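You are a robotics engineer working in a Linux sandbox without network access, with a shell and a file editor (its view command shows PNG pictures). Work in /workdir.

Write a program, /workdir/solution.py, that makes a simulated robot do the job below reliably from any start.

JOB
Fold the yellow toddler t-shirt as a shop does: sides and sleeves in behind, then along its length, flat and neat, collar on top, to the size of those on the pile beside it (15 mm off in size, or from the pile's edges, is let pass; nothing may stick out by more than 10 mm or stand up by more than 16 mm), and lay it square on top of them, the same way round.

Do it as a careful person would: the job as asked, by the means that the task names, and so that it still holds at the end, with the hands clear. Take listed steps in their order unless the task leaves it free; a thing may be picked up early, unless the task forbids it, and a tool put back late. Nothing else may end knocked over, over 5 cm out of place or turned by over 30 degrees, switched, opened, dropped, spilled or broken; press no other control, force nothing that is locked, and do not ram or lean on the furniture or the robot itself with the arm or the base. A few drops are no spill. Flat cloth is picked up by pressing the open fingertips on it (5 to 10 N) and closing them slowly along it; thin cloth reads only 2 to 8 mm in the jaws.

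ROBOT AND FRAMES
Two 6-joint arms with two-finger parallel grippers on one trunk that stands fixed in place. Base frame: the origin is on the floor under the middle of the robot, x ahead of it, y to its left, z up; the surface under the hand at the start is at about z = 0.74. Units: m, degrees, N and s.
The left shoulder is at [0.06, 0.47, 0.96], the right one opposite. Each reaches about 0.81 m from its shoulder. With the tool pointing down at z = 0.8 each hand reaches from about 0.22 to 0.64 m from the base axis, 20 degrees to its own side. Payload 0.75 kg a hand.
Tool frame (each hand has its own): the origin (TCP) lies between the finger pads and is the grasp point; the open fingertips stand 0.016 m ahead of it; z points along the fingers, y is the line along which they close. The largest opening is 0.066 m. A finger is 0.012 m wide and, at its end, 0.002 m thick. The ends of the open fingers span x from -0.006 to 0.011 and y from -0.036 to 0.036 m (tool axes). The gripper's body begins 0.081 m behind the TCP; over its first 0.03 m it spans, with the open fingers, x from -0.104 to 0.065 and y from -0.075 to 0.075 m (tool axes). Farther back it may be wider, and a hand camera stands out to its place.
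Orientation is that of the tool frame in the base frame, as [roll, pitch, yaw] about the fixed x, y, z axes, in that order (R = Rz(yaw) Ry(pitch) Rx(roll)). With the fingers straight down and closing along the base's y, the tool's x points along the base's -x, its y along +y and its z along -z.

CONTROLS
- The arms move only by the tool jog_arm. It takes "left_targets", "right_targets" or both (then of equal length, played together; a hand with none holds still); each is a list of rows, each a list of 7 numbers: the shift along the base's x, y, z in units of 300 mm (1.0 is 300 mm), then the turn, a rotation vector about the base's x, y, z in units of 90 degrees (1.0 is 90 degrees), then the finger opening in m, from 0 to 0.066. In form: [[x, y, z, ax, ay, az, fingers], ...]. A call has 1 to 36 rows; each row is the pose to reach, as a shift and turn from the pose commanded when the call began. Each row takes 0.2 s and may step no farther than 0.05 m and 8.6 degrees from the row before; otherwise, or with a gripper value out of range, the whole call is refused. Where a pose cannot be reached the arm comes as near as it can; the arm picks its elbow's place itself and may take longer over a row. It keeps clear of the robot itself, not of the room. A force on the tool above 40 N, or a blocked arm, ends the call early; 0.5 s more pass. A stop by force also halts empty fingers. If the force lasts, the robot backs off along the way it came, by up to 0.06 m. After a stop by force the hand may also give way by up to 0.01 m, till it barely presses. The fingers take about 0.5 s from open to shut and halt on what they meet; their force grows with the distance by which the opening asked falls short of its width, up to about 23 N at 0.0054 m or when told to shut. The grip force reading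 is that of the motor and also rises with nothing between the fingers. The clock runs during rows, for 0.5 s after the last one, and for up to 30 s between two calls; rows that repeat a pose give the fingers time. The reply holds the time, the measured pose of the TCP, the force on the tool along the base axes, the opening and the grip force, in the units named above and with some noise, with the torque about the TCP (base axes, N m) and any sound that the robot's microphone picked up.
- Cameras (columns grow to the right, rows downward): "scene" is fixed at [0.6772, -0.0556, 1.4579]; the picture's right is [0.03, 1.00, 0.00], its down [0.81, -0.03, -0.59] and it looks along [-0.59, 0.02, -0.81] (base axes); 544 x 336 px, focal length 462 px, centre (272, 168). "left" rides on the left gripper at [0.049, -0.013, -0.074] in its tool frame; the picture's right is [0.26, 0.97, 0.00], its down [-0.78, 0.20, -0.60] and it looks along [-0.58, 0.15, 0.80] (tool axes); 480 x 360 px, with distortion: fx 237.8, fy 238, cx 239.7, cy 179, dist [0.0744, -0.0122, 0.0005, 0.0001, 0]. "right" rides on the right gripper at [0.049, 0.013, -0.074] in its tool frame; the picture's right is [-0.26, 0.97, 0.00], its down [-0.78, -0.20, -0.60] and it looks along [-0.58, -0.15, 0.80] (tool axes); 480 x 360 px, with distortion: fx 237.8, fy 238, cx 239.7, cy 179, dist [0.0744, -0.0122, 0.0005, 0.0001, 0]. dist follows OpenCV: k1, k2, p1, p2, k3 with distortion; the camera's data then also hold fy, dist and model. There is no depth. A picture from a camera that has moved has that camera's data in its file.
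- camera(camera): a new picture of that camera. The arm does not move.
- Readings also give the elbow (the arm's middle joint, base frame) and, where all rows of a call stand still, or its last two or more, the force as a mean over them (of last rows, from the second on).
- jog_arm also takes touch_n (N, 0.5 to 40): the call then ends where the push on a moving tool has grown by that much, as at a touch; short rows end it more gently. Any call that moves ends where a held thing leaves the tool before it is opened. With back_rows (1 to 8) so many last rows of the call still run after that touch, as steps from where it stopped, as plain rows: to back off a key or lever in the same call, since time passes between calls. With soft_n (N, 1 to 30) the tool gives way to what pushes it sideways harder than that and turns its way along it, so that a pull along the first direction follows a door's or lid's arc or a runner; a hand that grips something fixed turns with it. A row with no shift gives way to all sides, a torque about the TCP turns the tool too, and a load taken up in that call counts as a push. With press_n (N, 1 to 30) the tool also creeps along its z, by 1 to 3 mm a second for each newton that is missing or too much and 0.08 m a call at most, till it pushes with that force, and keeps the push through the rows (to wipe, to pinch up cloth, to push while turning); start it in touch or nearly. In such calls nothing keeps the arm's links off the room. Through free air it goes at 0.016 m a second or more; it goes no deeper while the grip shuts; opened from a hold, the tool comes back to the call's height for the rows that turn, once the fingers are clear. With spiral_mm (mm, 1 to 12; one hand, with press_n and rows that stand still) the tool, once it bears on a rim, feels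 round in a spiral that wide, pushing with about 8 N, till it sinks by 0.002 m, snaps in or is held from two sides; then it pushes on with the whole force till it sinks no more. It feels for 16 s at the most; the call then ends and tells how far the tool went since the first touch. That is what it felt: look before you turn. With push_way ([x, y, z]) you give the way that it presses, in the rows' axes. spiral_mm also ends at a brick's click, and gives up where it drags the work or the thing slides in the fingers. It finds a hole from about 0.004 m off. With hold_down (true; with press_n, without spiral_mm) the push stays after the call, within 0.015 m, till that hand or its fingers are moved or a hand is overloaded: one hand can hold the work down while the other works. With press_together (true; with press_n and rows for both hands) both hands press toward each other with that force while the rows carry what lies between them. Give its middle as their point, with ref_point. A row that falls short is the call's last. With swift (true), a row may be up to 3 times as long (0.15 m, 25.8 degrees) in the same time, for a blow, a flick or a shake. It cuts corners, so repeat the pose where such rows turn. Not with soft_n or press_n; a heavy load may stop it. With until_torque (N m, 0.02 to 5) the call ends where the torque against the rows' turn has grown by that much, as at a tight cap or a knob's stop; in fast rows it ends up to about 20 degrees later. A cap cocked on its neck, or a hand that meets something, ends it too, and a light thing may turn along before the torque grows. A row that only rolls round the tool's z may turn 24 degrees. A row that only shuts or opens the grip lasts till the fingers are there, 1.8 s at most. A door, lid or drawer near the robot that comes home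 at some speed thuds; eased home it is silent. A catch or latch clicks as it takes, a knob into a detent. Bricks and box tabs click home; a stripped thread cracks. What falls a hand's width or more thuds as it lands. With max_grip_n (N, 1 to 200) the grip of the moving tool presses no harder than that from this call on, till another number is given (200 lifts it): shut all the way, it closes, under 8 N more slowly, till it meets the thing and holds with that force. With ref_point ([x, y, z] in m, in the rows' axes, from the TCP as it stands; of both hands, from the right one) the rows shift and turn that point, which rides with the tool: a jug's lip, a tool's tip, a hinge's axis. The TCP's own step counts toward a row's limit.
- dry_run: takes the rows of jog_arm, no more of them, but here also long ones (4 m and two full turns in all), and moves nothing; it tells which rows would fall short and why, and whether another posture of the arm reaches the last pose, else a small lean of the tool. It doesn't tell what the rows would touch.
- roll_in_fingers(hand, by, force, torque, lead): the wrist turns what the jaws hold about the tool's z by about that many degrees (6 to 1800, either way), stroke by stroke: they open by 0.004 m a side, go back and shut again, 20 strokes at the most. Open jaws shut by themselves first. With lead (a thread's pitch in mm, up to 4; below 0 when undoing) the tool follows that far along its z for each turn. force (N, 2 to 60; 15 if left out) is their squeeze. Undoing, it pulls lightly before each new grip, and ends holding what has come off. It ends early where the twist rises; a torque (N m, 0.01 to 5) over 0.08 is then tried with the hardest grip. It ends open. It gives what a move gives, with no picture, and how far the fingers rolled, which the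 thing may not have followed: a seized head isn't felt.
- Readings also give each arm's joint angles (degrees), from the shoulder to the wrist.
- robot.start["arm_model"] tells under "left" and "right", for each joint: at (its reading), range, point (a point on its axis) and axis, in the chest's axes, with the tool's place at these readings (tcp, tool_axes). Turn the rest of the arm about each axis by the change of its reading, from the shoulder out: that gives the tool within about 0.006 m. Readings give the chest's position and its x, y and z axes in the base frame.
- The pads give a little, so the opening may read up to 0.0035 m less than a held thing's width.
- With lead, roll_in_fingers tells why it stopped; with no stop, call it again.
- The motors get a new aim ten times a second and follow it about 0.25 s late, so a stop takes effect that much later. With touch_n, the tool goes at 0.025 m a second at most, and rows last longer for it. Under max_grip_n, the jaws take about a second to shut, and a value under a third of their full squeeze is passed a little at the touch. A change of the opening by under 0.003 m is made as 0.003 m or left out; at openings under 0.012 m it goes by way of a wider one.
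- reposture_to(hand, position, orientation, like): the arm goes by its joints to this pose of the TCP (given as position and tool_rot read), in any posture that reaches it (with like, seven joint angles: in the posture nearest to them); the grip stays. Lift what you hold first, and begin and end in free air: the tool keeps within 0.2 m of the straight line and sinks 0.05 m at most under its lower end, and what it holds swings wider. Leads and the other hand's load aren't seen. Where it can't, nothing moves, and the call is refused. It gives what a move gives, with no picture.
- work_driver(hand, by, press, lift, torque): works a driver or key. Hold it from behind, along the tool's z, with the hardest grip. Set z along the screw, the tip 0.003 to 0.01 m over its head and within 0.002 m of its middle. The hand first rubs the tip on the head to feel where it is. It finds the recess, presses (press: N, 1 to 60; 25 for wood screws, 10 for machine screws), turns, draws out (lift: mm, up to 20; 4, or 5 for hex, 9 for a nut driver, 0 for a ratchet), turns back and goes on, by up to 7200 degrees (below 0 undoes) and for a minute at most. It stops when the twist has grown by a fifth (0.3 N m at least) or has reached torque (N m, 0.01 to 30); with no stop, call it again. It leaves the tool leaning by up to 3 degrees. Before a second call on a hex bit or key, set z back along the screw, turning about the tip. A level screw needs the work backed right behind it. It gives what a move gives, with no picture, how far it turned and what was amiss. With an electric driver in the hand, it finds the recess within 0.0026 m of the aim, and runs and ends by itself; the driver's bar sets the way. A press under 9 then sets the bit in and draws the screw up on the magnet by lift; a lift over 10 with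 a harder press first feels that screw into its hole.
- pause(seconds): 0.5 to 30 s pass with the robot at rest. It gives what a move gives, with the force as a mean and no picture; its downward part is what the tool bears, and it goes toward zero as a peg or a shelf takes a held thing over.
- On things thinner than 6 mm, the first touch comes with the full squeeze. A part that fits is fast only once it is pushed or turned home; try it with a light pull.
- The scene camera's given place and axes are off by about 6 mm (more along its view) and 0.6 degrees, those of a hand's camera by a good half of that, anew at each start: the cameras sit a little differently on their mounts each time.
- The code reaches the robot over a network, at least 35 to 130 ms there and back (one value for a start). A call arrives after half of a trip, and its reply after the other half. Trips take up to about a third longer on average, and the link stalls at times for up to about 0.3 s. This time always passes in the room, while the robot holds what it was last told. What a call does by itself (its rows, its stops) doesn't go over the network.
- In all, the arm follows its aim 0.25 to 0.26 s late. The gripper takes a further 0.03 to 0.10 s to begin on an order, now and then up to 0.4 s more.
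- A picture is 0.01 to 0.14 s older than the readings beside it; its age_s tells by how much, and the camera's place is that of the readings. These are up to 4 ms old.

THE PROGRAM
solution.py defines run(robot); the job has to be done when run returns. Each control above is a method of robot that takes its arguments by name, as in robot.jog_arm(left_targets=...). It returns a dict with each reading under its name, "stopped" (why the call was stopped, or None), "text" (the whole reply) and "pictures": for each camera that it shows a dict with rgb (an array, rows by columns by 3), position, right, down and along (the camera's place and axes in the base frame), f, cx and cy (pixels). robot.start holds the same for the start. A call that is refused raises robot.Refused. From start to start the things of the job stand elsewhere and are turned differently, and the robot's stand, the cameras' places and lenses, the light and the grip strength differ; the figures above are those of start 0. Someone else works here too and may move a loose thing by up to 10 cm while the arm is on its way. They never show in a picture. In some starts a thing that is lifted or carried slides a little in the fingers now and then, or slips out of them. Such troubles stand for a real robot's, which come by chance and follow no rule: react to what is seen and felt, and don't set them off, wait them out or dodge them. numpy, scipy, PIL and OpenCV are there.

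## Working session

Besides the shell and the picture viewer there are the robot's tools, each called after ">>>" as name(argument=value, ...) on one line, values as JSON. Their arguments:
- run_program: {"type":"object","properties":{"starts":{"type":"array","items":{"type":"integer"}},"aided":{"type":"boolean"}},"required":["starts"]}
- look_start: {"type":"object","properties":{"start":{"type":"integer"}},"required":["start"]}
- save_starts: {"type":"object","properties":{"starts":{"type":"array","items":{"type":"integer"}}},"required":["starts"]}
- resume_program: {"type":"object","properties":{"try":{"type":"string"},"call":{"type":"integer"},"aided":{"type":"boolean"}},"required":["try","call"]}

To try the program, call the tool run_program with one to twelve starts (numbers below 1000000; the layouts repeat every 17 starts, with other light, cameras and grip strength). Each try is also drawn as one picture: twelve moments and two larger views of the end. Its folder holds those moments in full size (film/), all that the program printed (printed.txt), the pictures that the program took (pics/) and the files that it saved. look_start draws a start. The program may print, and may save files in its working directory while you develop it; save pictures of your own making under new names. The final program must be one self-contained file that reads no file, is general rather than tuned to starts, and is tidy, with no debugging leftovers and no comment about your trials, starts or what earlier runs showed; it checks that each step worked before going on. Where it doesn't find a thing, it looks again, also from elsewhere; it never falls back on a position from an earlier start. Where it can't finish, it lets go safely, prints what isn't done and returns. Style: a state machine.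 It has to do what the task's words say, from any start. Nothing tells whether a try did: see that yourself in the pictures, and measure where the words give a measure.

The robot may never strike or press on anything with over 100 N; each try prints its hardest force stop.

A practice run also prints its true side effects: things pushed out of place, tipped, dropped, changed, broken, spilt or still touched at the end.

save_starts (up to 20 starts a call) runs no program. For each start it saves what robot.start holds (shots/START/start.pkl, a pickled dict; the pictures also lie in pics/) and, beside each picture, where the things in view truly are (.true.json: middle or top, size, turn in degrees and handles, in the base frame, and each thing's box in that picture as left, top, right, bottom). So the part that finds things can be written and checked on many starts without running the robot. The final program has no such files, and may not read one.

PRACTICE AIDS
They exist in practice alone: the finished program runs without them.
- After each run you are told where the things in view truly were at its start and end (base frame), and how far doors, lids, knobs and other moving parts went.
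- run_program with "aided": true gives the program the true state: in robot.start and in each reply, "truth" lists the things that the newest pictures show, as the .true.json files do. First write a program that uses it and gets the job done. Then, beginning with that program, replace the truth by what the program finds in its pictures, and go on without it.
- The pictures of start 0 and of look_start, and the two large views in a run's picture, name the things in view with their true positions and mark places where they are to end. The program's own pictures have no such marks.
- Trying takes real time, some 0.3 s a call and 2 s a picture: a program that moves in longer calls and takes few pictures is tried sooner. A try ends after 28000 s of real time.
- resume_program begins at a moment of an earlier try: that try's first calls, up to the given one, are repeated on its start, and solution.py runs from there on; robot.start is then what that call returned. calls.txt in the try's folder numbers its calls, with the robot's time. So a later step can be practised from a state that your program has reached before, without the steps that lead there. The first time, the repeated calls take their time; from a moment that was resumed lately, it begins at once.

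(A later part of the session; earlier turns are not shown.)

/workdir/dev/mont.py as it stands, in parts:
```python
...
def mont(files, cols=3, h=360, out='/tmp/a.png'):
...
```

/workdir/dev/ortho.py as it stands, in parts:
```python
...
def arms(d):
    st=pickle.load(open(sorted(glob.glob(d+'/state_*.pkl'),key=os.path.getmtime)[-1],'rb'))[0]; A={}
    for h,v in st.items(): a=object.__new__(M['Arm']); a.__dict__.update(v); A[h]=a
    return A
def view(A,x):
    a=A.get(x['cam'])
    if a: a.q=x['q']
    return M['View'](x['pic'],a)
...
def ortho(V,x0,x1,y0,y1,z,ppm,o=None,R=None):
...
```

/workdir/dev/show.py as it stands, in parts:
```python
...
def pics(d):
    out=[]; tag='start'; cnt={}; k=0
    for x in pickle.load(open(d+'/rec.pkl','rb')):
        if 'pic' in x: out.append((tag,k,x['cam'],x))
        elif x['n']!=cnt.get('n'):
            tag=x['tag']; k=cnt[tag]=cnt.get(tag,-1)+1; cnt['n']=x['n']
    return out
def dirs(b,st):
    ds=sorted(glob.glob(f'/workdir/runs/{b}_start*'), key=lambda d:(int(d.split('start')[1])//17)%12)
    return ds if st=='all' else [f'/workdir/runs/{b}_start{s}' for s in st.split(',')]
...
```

View /tmp/lift.png

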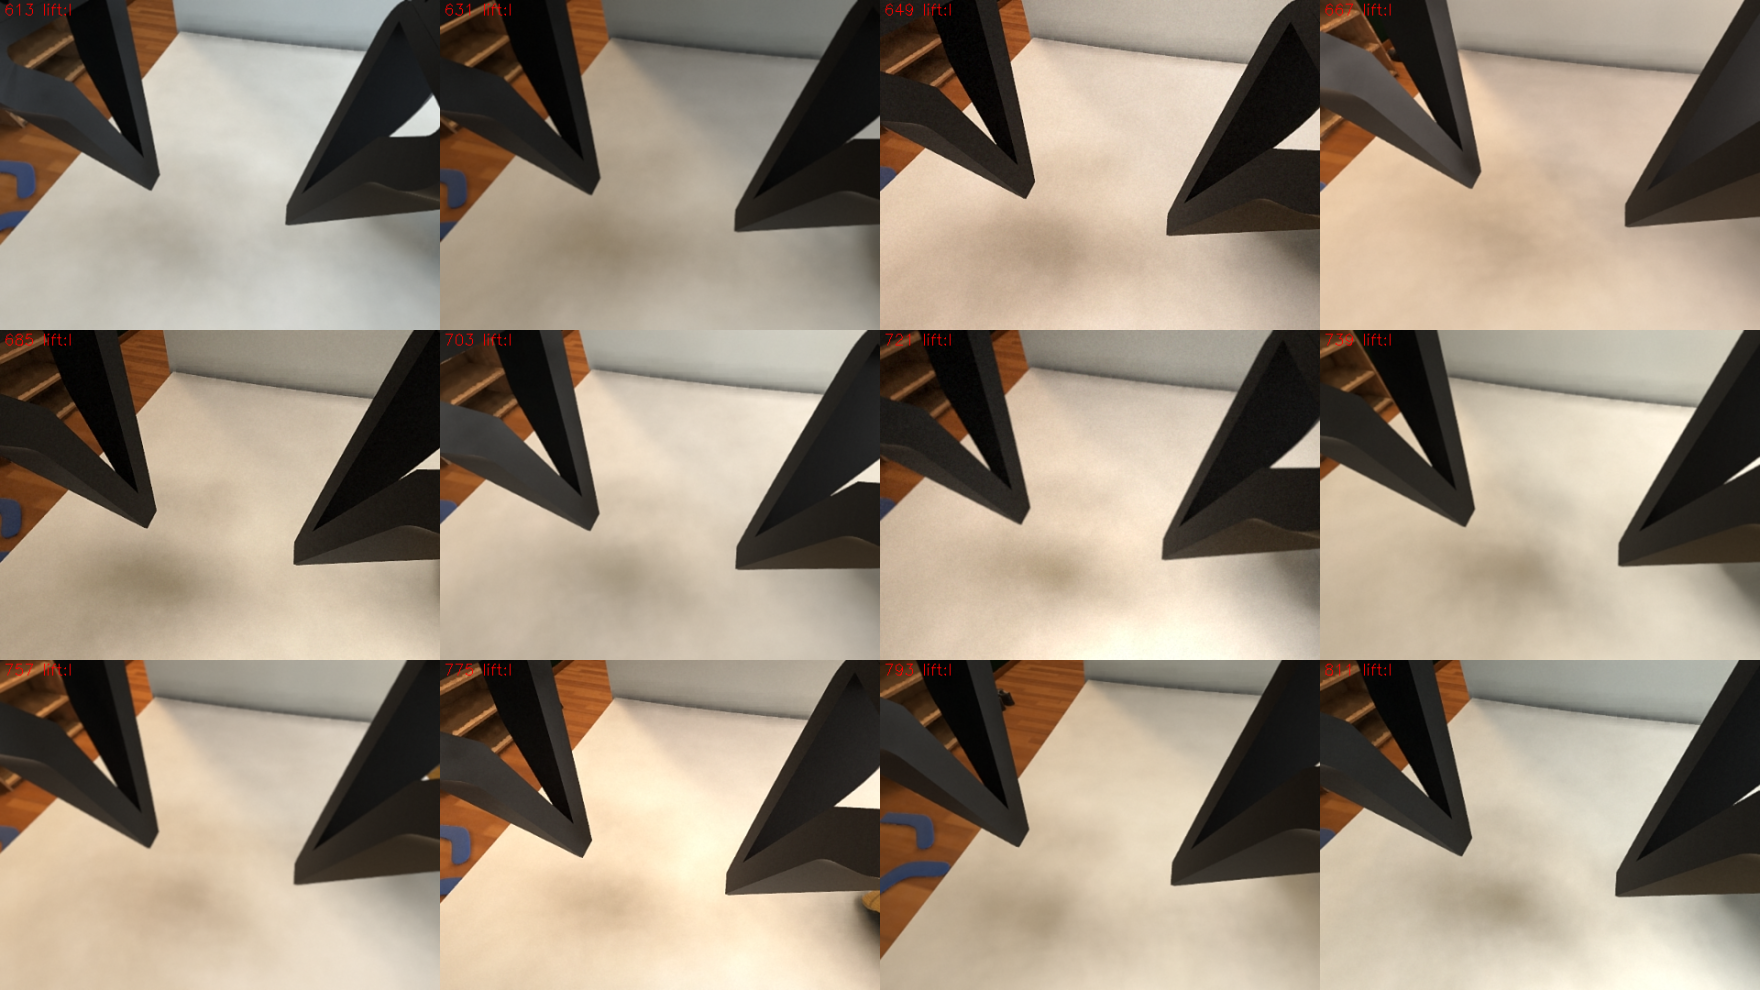

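View /tmp/carry.png

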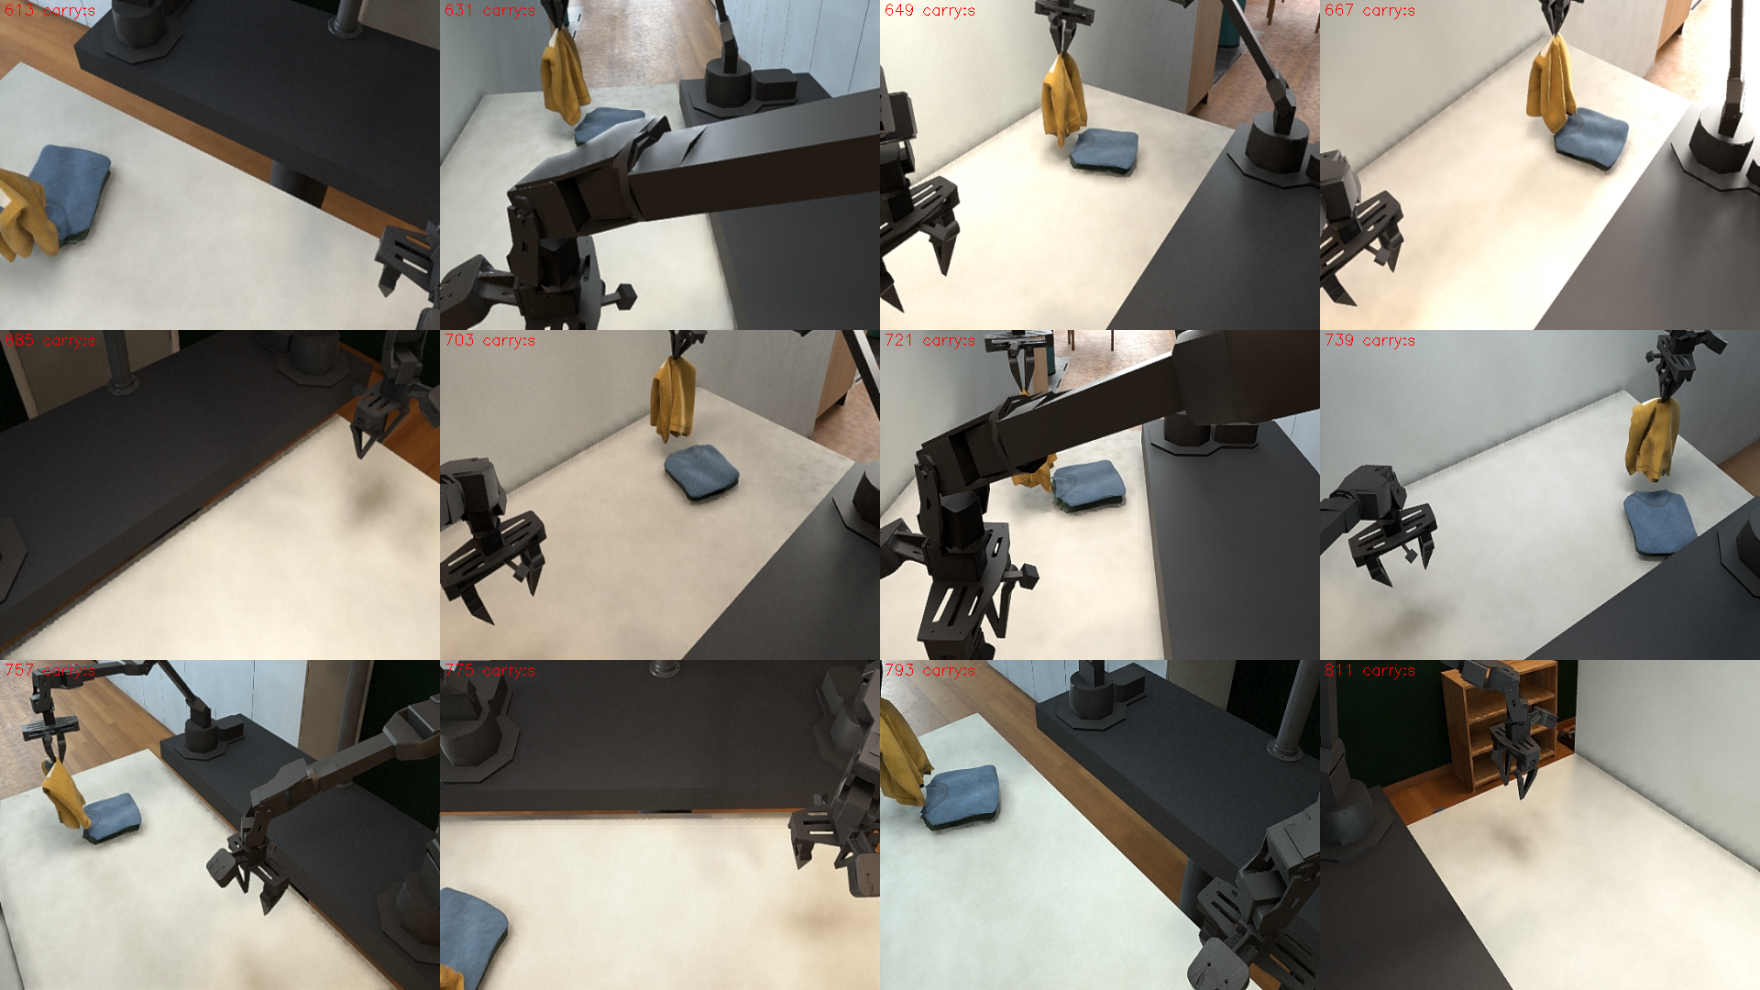

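```bash
cd /workdir/dev; which gcc cc g++ clang; cat > t8.py <<'E'
import pickle, numpy as np, sys
from show import pics, dirs
for d in dirs(sys.argv[1],'all'):
    P=pics(d); out=[]
    for tag in ('strip','pack'):
        x=[p for p in P if p[0]==tag][-1][3]; t=x['truth']; t=t['things'] if isinstance(t,dict) else t
        y=[a for a in t if 'yellow' in a['name']]
        if not y: x=[p for p in P if p[0]==tag][0][3]; t=x['truth']; t=t['things'] if isinstance(t,dict) else t; y=[a for a in t if 'yellow' in a['name']]
        y=y[0]; c=np.array(y['corners']); 
        out.append(f"{tag} top {1000*(y['top_z']-.74):.0f} size {y.get('size')} own {np.round(1000*(np.array(y['own_corners'])-[*y['centre'][:2],.74])).astype(int).tolist()}")
    print(d[-3:], *out, sep='\n   ')
print(y); print([a for p in P for a in (p[3]['truth']['things'] if isinstance(p[3]['truth'],dict) else p[3]['truth']) if 'blue' in a['name']][0]); print({a['name'] for p in P for a in (p[3]['truth']['things'] if isinstance(p[3]['truth'],dict) else p[3]['truth'])})
E
python3 t8.py 013; cat ortho.py; grep -n "saved" ../runs/013_start613/log.txt; grep -B3 "saved pack" ../runs/013_start613/log.txt | cut -c1-200; grep -E "^\[" ../runs/013_start613/log.txt | cut -c1-40 | paste - - - -
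```

```text
613
   strip top 26 size None own [[-203, -51, 16], [-195, 37, 14], [93, -40, 13], [93, 44, 24]]
   pack top 36 size None own [[104, -53, 5], [95, 47, 8], [15, -43, 11], [13, 45, 15]]
631
   strip top 27 size None own [[-200, -87, 11], [-177, 112, 9], [87, -21, 18], [90, 38, 23]]
   pack top 36 size None own [[113, -75, 12], [61, 111, 4], [13, -24, 16], [13, 36, 17]]
649
   strip top 37 size None own [[-203, -67, 7], [-179, 48, 10], [90, -37, 15], [96, 38, 25]]
   pack top 35 size None own [[104, -55, 13], [76, 58, 10], [12, -39, 14], [16, 40, 15]]
667
   strip top 26 size None own [[-203, -35, 15], [-198, 65, 7], [93, -39, 16], [105, 40, 19]]
   pack top 40 size None own [[101, -35, 4], [94, 52, 19], [11, -38, 14], [25, 41, 13]]
685
   strip top 29 size None own [[-194, -92, 11], [-196, 40, 12], [92, -40, 11], [87, 44, 25]]
   pack top 45 size None own [[108, -66, 16], [70, 92, 22], [27, -42, 9], [4, 41, 22]]
703
   strip top 30 size None own [[-197, -76, 10], [-200, 50, 14], [91, -30, 13], [91, 37, 25]]
   pack top 38 size None own [[100, -77, 8], [91, 50, 7], [16, -31, 12], [11, 38, 16]]
721
   strip top 30 size None own [[-194, -54, 18], [-169, 23, 25], [90, -39, 12], [91, 31, 23]]
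   pack top 37 size None own [[95, -51, 7], [72, 28, 6], [18, -39, 11], [18, 36, 17]]
739
   strip top 34 size None own [[-204, -62, 7], [-187, 73, 16], [95, -45, 12], [96, 40, 23]]
   pack top 42 size None own [[105, -57, 12], [81, 71, 29], [17, -43, 10], [12, 41, 20]]
757
   strip top 27 size None own [[-204, -62, 8], [-198, 64, 7], [98, -47, 10], [93, 38, 23]]
   pack top 37 size None own [[97, -60, 6], [94, 56, 20], [16, -46, 9], [12, 40, 16]]
775
   strip top 26 size None own [[-200, -81, 7], [-201, 36, 19], [97, -30, 12], [90, 38, 26]]
   pack top 41 size None own [[92, -68, 24], [89, 47, 6], [21, -34, 11], [12, 36, 19]]
793
   strip top 28 size None own [[-186, -79, 15], [-200, 40, 22], [94, -31, 11], [85, 45, 23]]
   pack top 39 size None own [[105, -40, 7], [77, 72, 21], [26, -38, 10], [8, 41, 14]]
811
   strip top 34 size None own [[-202, -60, 18], [-185, 40, 15], [96, -41, 15], [96, 40, 24]]
   pack top 41 size None own [[102, -52, 7], [76, 48, 8], [22, -41, 13], [17, 43, 15]]
{'name': 'yellow toddler t-shirt', 'centre': [0.462, 0.0, 0.752], 'corners': [[0.556, 0.086, 0.749], [0.373, 0.082, 0.754], [0.385, -0.09, 0.747], [0.562, -0.08, 0.762]], 'top_z': 0.781, 'own_corners': [[0.564, -0.052, 0.747], [0.538, 0.048, 0.748], [0.484, -0.041, 0.753], [0.479, 0.043, 0.755]], 'lies_open': 0.29, 'neck': [0.563, 0.0, 0.742]}
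{'name': 'folded blue t-shirt', 'centre': [0.379, -0.396, 0.77], 'size': [0.18, 0.199, 0.02], 'yaw': -117.0, 'tilt': 0, 'foot_top_z': [0.76, 0.781]}
{'folded blue t-shirt', 'folded green t-shirt', 'yellow toddler t-shirt'}
"""ortho.py BATCH STARTS cols x0 x1 y0 y1 z ppm spec[+spec] ..."""
import sys, glob, cv2, pickle, numpy as np, os
sys.path.insert(0,'/workdir/dev'); from mont import mont; from show import pics, dirs
M={}; exec(open('/workdir/dev/lib2.py').read()+open('/workdir/dev/see2.py').read(),M); M['LOG']=lambda x:None
def arms(d):
    st=pickle.load(open(sorted(glob.glob(d+'/state_*.pkl'),key=os.path.getmtime)[-1],'rb'))[0]; A={}
    for h,v in st.items(): a=object.__new__(M['Arm']); a.__dict__.update(v); A[h]=a
    return A
def view(A,x):
    a=A.get(x['cam'])
    if a: a.q=x['q']
    return M['View'](x['pic'],a)
def pick(P,spec):
    t,c,*k=spec.split(':'); m=[p for p in P if p[0]==t and p[2][0]==c]
    return m[int(k[0]) if k else 0][3]
def ortho(V,x0,x1,y0,y1,z,ppm,o=None,R=None):
    xs=np.arange(x1,x0,-1/ppm); ys=np.arange(y1,y0,-1/ppm)
    G=np.stack(np.broadcast_arrays(xs[:,None],ys[None],z),-1).astype(float)
    if o is not None: G=G@R.T+o
    out=np.zeros(G.shape,np.float32); best=np.zeros(G.shape[:2])
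    for v in V:
        ok=v.sample(cv2.erode((~v.dark).astype(np.uint8),np.ones((3,3))),G)>0.9
        d=G-v.c; w=ok*(d@v.R[:,2]>0)*(-d[...,2])/np.linalg.norm(d,axis=-1)**2.5
        im=v.sample(v.rgb,G); m=w>best; out[m]=im[m]; best[m]=w[m]
    im=np.ascontiguousarray(np.clip(out*215,0,255).astype(np.uint8)[...,::-1])
    for x in np.arange(np.ceil(x0*20)/20,x1,0.05):
        for y in np.arange(np.ceil(y0*20)/20,y1,0.05): cv2.circle(im,(int((y1-y)*ppm),int((x1-x)*ppm)),1,(255,0,0),-1)
    return im
if __name__=='__main__':
    b,st,cols=sys.argv[1:4]; box=list(map(float,sys.argv[4:10])); ims=[]
    for d in dirs(b,st):
        P=pics(d); A=arms(d)
        for spec in sys.argv[10:]:
            try: im=ortho([view(A,pick(P,s)) for s in spec.split('+')],*box)
            except IndexError: im=ortho([],*box)
            cv2.putText(im,d.split('start')[1],(4,16),0,0.55,(0,0,255),1); ims.append(im)
    mont(ims,int(cols),ims[0].shape[0])
67:== saved half at call 42
110:== saved strip at call 66
123:== saved hem at call 73
146:== saved pack at call 86
167:== saved edge at call 97
177:== saved carry at call 102
194:== saved laid at call 112
209:== saved patted at call 120
220:== saved end at call 125
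221:== saved last at call 125
    r tip=[0.4673, -0.1037, 0.9071] err=[1.2, 0.5, -2.9] rerr=[-0.2, -0.1, -0.1] F=[3.6, 3.1, 0.1] o=0.0659 g=0.0 q=[37, 34, 68, 13, 67, 123]
    TRUTH [[0.571, -0.057, 0.745], [0.562, 0.043, 0.748], [0.482, -0.047, 0.751], [0.48, 0.041, 0.755]] neck [0.566, -0.004, 0.742] top 0.776 c [0.467, -0.004, 0.752] box [[0.559, 0.082, 0.76], [0.379
    PACK [-2, 0] 1.0 size [211, 173] at [ 0.476 -0.004] 227/317
== saved pack at call 86
[1 view] t=1.5 	[4 view] t=3.2 	[7 view] t=5.5 	[10 view] t=7.5 
[13 hover] t=9.8 	[14 drag] t=13.5 	[15 view] t=14.9 	[18 view] t=16.8 
[21 hem hover] t=19.4 	[23 hem press] t=21.3 	[24 hem shut] t=24.3 	[26 arc] t=27.5 
[28 open] t=28.8 	[29 off] t=30.8 	[31 sleeve hover] t=34.1 	[33 sleeve press] t=36.3 
[34 sleeve shut] t=39.3 	[36 arc] t=43.7 	[38 open] t=45.1 	[39 off] t=47.0 
[40 half] t=48.6 	[43 clear] t=50.5 	[44 hem hover] t=52.5 	[46 hem press] t=54.5 
[47 hem shut] t=57.5 	[49 arc] t=60.6 	[51 open] t=61.8 	[52 off] t=63.6 
[54 sleeve hover] t=66.3 	[56 sleeve press] t=68.3 	[57 sleeve shut] t=71.4 	[59 arc] t=75.9 
[61 open] t=77.0 	[62 off] t=78.9 	[63 clear] t=80.7 	[64 strip] t=83.7 
[67 length hover] t=86.0 	[70 length press] t=88.2 	[71 length shut] t=91.2 	[74 pull] t=94.7 
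[78 over] t=97.7 	[81 open] t=99.1 	[82 off] t=101.1 	[83 pack] t=102.3 
[87 pile0] t=106.0 	[89 pile1] t=107.4 	[91 back] t=110.6 	[92 edge hover] t=113.4 
[94 edge press] t=115.8 	[95 edge shut] t=118.8 	[98 lift] t=121.9 	[100 carry] t=128.2 
[103 lay] t=133.2 	[106 open] t=134.4 	[107 off] t=136.3 	[108 laid top] t=137.7 
[110 laid side] t=140.0 	[112 up] t=141.3 	[113 pat hover] t=143.0 	[114 pat] t=147.5 
[115 pat] t=151.7 	[116 patted top] t=153.1 	[118 patted side] t=155.4 	[120 up] t=156.8 
[121 nudge hover] t=158.6 	[122 nudge press] t=160.0 	[123 nudge] t=163.2 	[124 nudged top] t=164.4 which: no gcc in (/usr/local/sbin:/usr/local/bin:/usr/sbin:/usr/bin:/sbin:/bin)
which: no cc in (/usr/local/sbin:/usr/local/bin:/usr/sbin:/usr/bin:/sbin:/bin)
which: no g++ in (/usr/local/sbin:/usr/local/bin:/usr/sbin:/usr/bin:/sbin:/bin)
which: no clang in (/usr/local/sbin:/usr/local/bin:/usr/sbin:/usr/bin:/sbin:/bin)
```

```bash
cd /workdir/dev; cat > t9.py <<'E'
import sys; sys.argv=['x']
from ortho import *
ims=[]
for d in dirs('013','613,649,703,739,793,811'):
    P=pics(d); A=arms(d)
    V=[view(A,p[3]) for p in P if (p[0]=='view' and p[1]<4) or p[0] in('pile0','lift')]
    im=ortho(V,0.0,1.1,-0.9,0.7,0.74,380); cv2.putText(im,d.split('start')[1],(4,16),0,0.55,(0,0,255),1)
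    for x in np.arange(0.1,1.1,0.1): cv2.putText(im,f'{x:.1f}',(290,int((1.1-x)*380)+4),0,0.4,(0,0,255),1)
    for y in np.arange(-0.8,0.7,0.2): cv2.putText(im,f'{y:.1f}',(int((0.7-y)*380)-10,410),0,0.4,(0,0,255),1)
    ims.append(im)
mont(ims,3,ims[0].shape[0])
E
python3 t9.py; grep -A1 -E "nudge (press|hover)\]|nudge\]" ../runs/013_start{613,667,703}/log.txt | cut -c1-220; cat mock.py
```

```text
../runs/013_start613/log.txt:[121 nudge hover] t=158.6 
../runs/013_start613/log.txt-    r tip=[0.4478, -0.418, 0.8375] err=[0.1, 0.4, -2.5] rerr=[-0.0, 0.2, 0.0] F=[0.2, 1.1, 0.4] o=0.0658 g=0.0 q=[8, 18, 108, 0, 53, 79]
../runs/013_start613/log.txt:[122 nudge press] t=160.0 
../runs/013_start613/log.txt-    r tip=[0.4497, -0.4175, 0.794] err=[2.0, 0.9, 4.0] rerr=[0.2, -0.5, 0.1] F=[-0.5, 1.1, 5.1] o=0.0657 g=0.1 q=[8, 23, 110, 0, 45, 79]
../runs/013_start613/log.txt:[123 nudge] t=163.2 
../runs/013_start613/log.txt-    r tip=[0.4433, -0.4021, 0.8412] err=[0.1, 1.9, 1.2] rerr=[0.2, 0.1, 0.1] F=[-0.3, 0.2, -1.6] o=0.0658 g=0.1 q=[10, 17, 109, 0, 53, 75]
--
../runs/013_start667/log.txt:[121 nudge hover] t=152.4 
../runs/013_start667/log.txt-    r tip=[0.3809, -0.3934, 0.8387] err=[-0.2, 1.3, -1.3] rerr=[-0.0, 0.2, 0.0] F=[2.8, 0.4, -0.6] o=0.066 g=0.1 q=[13, 8, 123, -1, 51, 93]
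../runs/013_start667/log.txt:[122 nudge press] t=153.8 
../runs/013_start667/log.txt-    r tip=[0.3836, -0.3929, 0.7918] err=[2.5, 1.8, 5.8] rerr=[0.4, -0.5, 0.1] F=[-4.7, 0.1, 17.3] o=0.065 g=0.0 q=[13, 15, 125, -1, 41, 93]
../runs/013_start667/log.txt:[123 nudge] t=157.4 
../runs/013_start667/log.txt-    r tip=[0.3794, -0.3804, 0.8406] err=[1.3, -0.4, 0.6] rerr=[0.2, -0.1, 0.2] F=[-0.7, -0.2, -2.7] o=0.066 g=0.1 q=[15, 8, 122, -1, 51, 89]
--
../runs/013_start703/log.txt:[119 nudge hover] t=159.9 
../runs/013_start703/log.txt-    r tip=[0.5203, -0.3642, 0.8391] err=[1.8, -1.4, -0.9] rerr=[0.4, 0.2, -0.3] F=[5.1, 0.6, -0.6] o=0.0659 g=0.1 q=[13, 31, 86, 0, 64, 118]
../runs/013_start703/log.txt:[120 nudge press] t=161.3 
../runs/013_start703/log.txt-    r tip=[0.5187, -0.3632, 0.7972] err=[0.3, -0.4, 3.2] rerr=[0.1, -0.4, 0.4] F=[0.1, -0.5, 2.5] o=0.0659 g=0.1 q=[13, 34, 89, -1, 57, 118]
../runs/013_start703/log.txt:[121 nudge] t=164.5 
../runs/013_start703/log.txt-    r tip=[0.5214, -0.3464, 0.8402] err=[-1.3, 2.0, 0.2] rerr=[-0.2, -0.0, 0.6] F=[-0.2, 0.6, -1.2] o=0.0659 g=0.0 q=[15, 32, 84, -1, 65, 114]
"""Ideal robot for catching coding slips: python3 mock.py START"""
import sys, os, pickle, json, glob, math, copy
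import numpy as np, cv2
n = int(sys.argv[1]); os.makedirs(f'/tmp/mock/start{n}', exist_ok=True); os.chdir(f'/tmp/mock/start{n}')
if os.path.exists('log.txt'): os.remove('log.txt')
S = {}; exec(open('/workdir/solution.py').read(), S)
M = {}; exec(open('/workdir/dev/lib1.py').read() + open('/workdir/dev/see2.py').read(), M); M['LOG'] = lambda x: None
Rot, rotv = M['Rot'], M['rotv']
class Robot:
    class Refused(Exception): pass
    def __init__(s):
        d = pickle.load(open(f'/workdir/shots/{n % 17}/start.pkl', 'rb')); T = {}
        for f in glob.glob(f'/workdir/shots/{n % 17}/pics/*.true.json'):
            for t in json.load(open(f))['things']: T[t['name']] = t
        d['truth'] = dict(things=list(T.values())); s.start = d; s.now = {k: v for k, v in d.items() if k != 'pictures'}
        s.arms = {h: M['Arm'](h, d) for h in ('left', 'right')}; s.t = 0; s.T = T
        s.cmd = {h: (a.read_p, a.read_R) for h, a in s.arms.items()}; s.q = {h: a.q for h, a in s.arms.items()}
        s.cam = {}
        for h, a in s.arms.items():
            p = d['pictures'][h]; s.cam[h] = (a.read_R.T @ (p['position'] - a.read_p), a.read_R.T @ np.array([p['right'], p['down'], p['along']]).T)
    def jog_arm(s, left_targets=None, right_targets=None, **kw):
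        for h, rows in (('left', left_targets), ('right', right_targets)):
            if rows is None: continue
            assert 1 <= len(rows) <= 36; p0, R0 = s.cmd[h]; a = s.arms[h]; k = len(rows)
            for r in rows:
                p, R = p0 + 0.3 * np.array(r[:3]), rotv(np.array(r[3:6]) * math.pi / 2) @ R0
                assert np.linalg.norm(p - s.cmd[h][0]) <= 0.05 and np.linalg.norm(M['logm'](R @ s.cmd[h][1].T)) <= math.radians(8.6) and 0 <= r[6] <= 0.066
                s.cmd[h] = p, R; s.q[h], e = a.ik(p, R, s.q[h])
                s.bad = getattr(s, 'bad', 0) + (e > 0.003)
                if e > 0.003 and s.bad < 4: print('unreachable', h, p.round(3), np.degrees(s.q[h]).round())
            q = s.q[h] + a.SAG * a.fk(s.q[h])[3]; p, R = a.fk(q)[:2]
            s.now.update({h + '_position': p.tolist(), h + '_tool_rot': Rot.from_matrix(R).as_euler('xyz', degrees=True).tolist(), h + '_opening': max(rows[-1][6], 0.002), h + '_joint angles': np.insert(np.degrees(q), 2, 0).tolist()})
        s.t += 0.2 * k + 0.6
        return dict(s.now, clock=round(s.t, 1), stopped=None, text='', pictures={})
    def dry_run(s, **kw): return dict(text='every row is in reach')
    def pause(s, seconds): s.t += seconds; return dict(s.now, clock=round(s.t, 1), stopped=None, text='', pictures={})
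    def camera(s, camera):
        p = dict(s.start['pictures'][camera])
        if camera != 'scene':
            t, R = np.array(s.now[camera + '_position']), Rot.from_euler('xyz', s.now[camera + '_tool_rot'], degrees=True).as_matrix()
            c, Q = t + R @ s.cam[camera][0], R @ s.cam[camera][1]
            p.update(position=c, right=Q[:, 0], down=Q[:, 1], along=Q[:, 2])
            v = M['View'](p); im = np.full_like(p['rgb'], 220)
            F = M['true_frame'](s.T['yellow toddler t-shirt']) if s.t < 9 else M['Frame']([0.275, 0], 0)
            dense = lambda P: np.concatenate([np.linspace(a, b, 10) for a, b in zip(P, np.roll(P, -1, 0))])
            cv2.fillPoly(im, [(v.pixels(dense(np.array([F.at(u, w, 0.003) for u, w in M['OUTLINE']]))) * 8).astype(np.int32)], (220, 175, 70), shift=3)
            b = s.T.get('folded blue t-shirt')
            if b: cv2.fillPoly(im, [(v.pixels(dense(np.array([np.array(b['centre']) + M['rz'](b['yaw']) @ [i * 0.09, j * 0.1, 0.008] for i, j in ((1, 1), (1, -1), (-1, -1), (-1, 1))]))) * 8).astype(np.int32)], (70, 110, 160), shift=3)
            p['rgb'] = im
        return dict(s.now, clock=round(s.t, 1), stopped=None, text='', pictures={camera: p}, truth=list(s.T.values()))
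r = Robot(); S['run'](r); print('done, sim time', round(r.t, 1))
```

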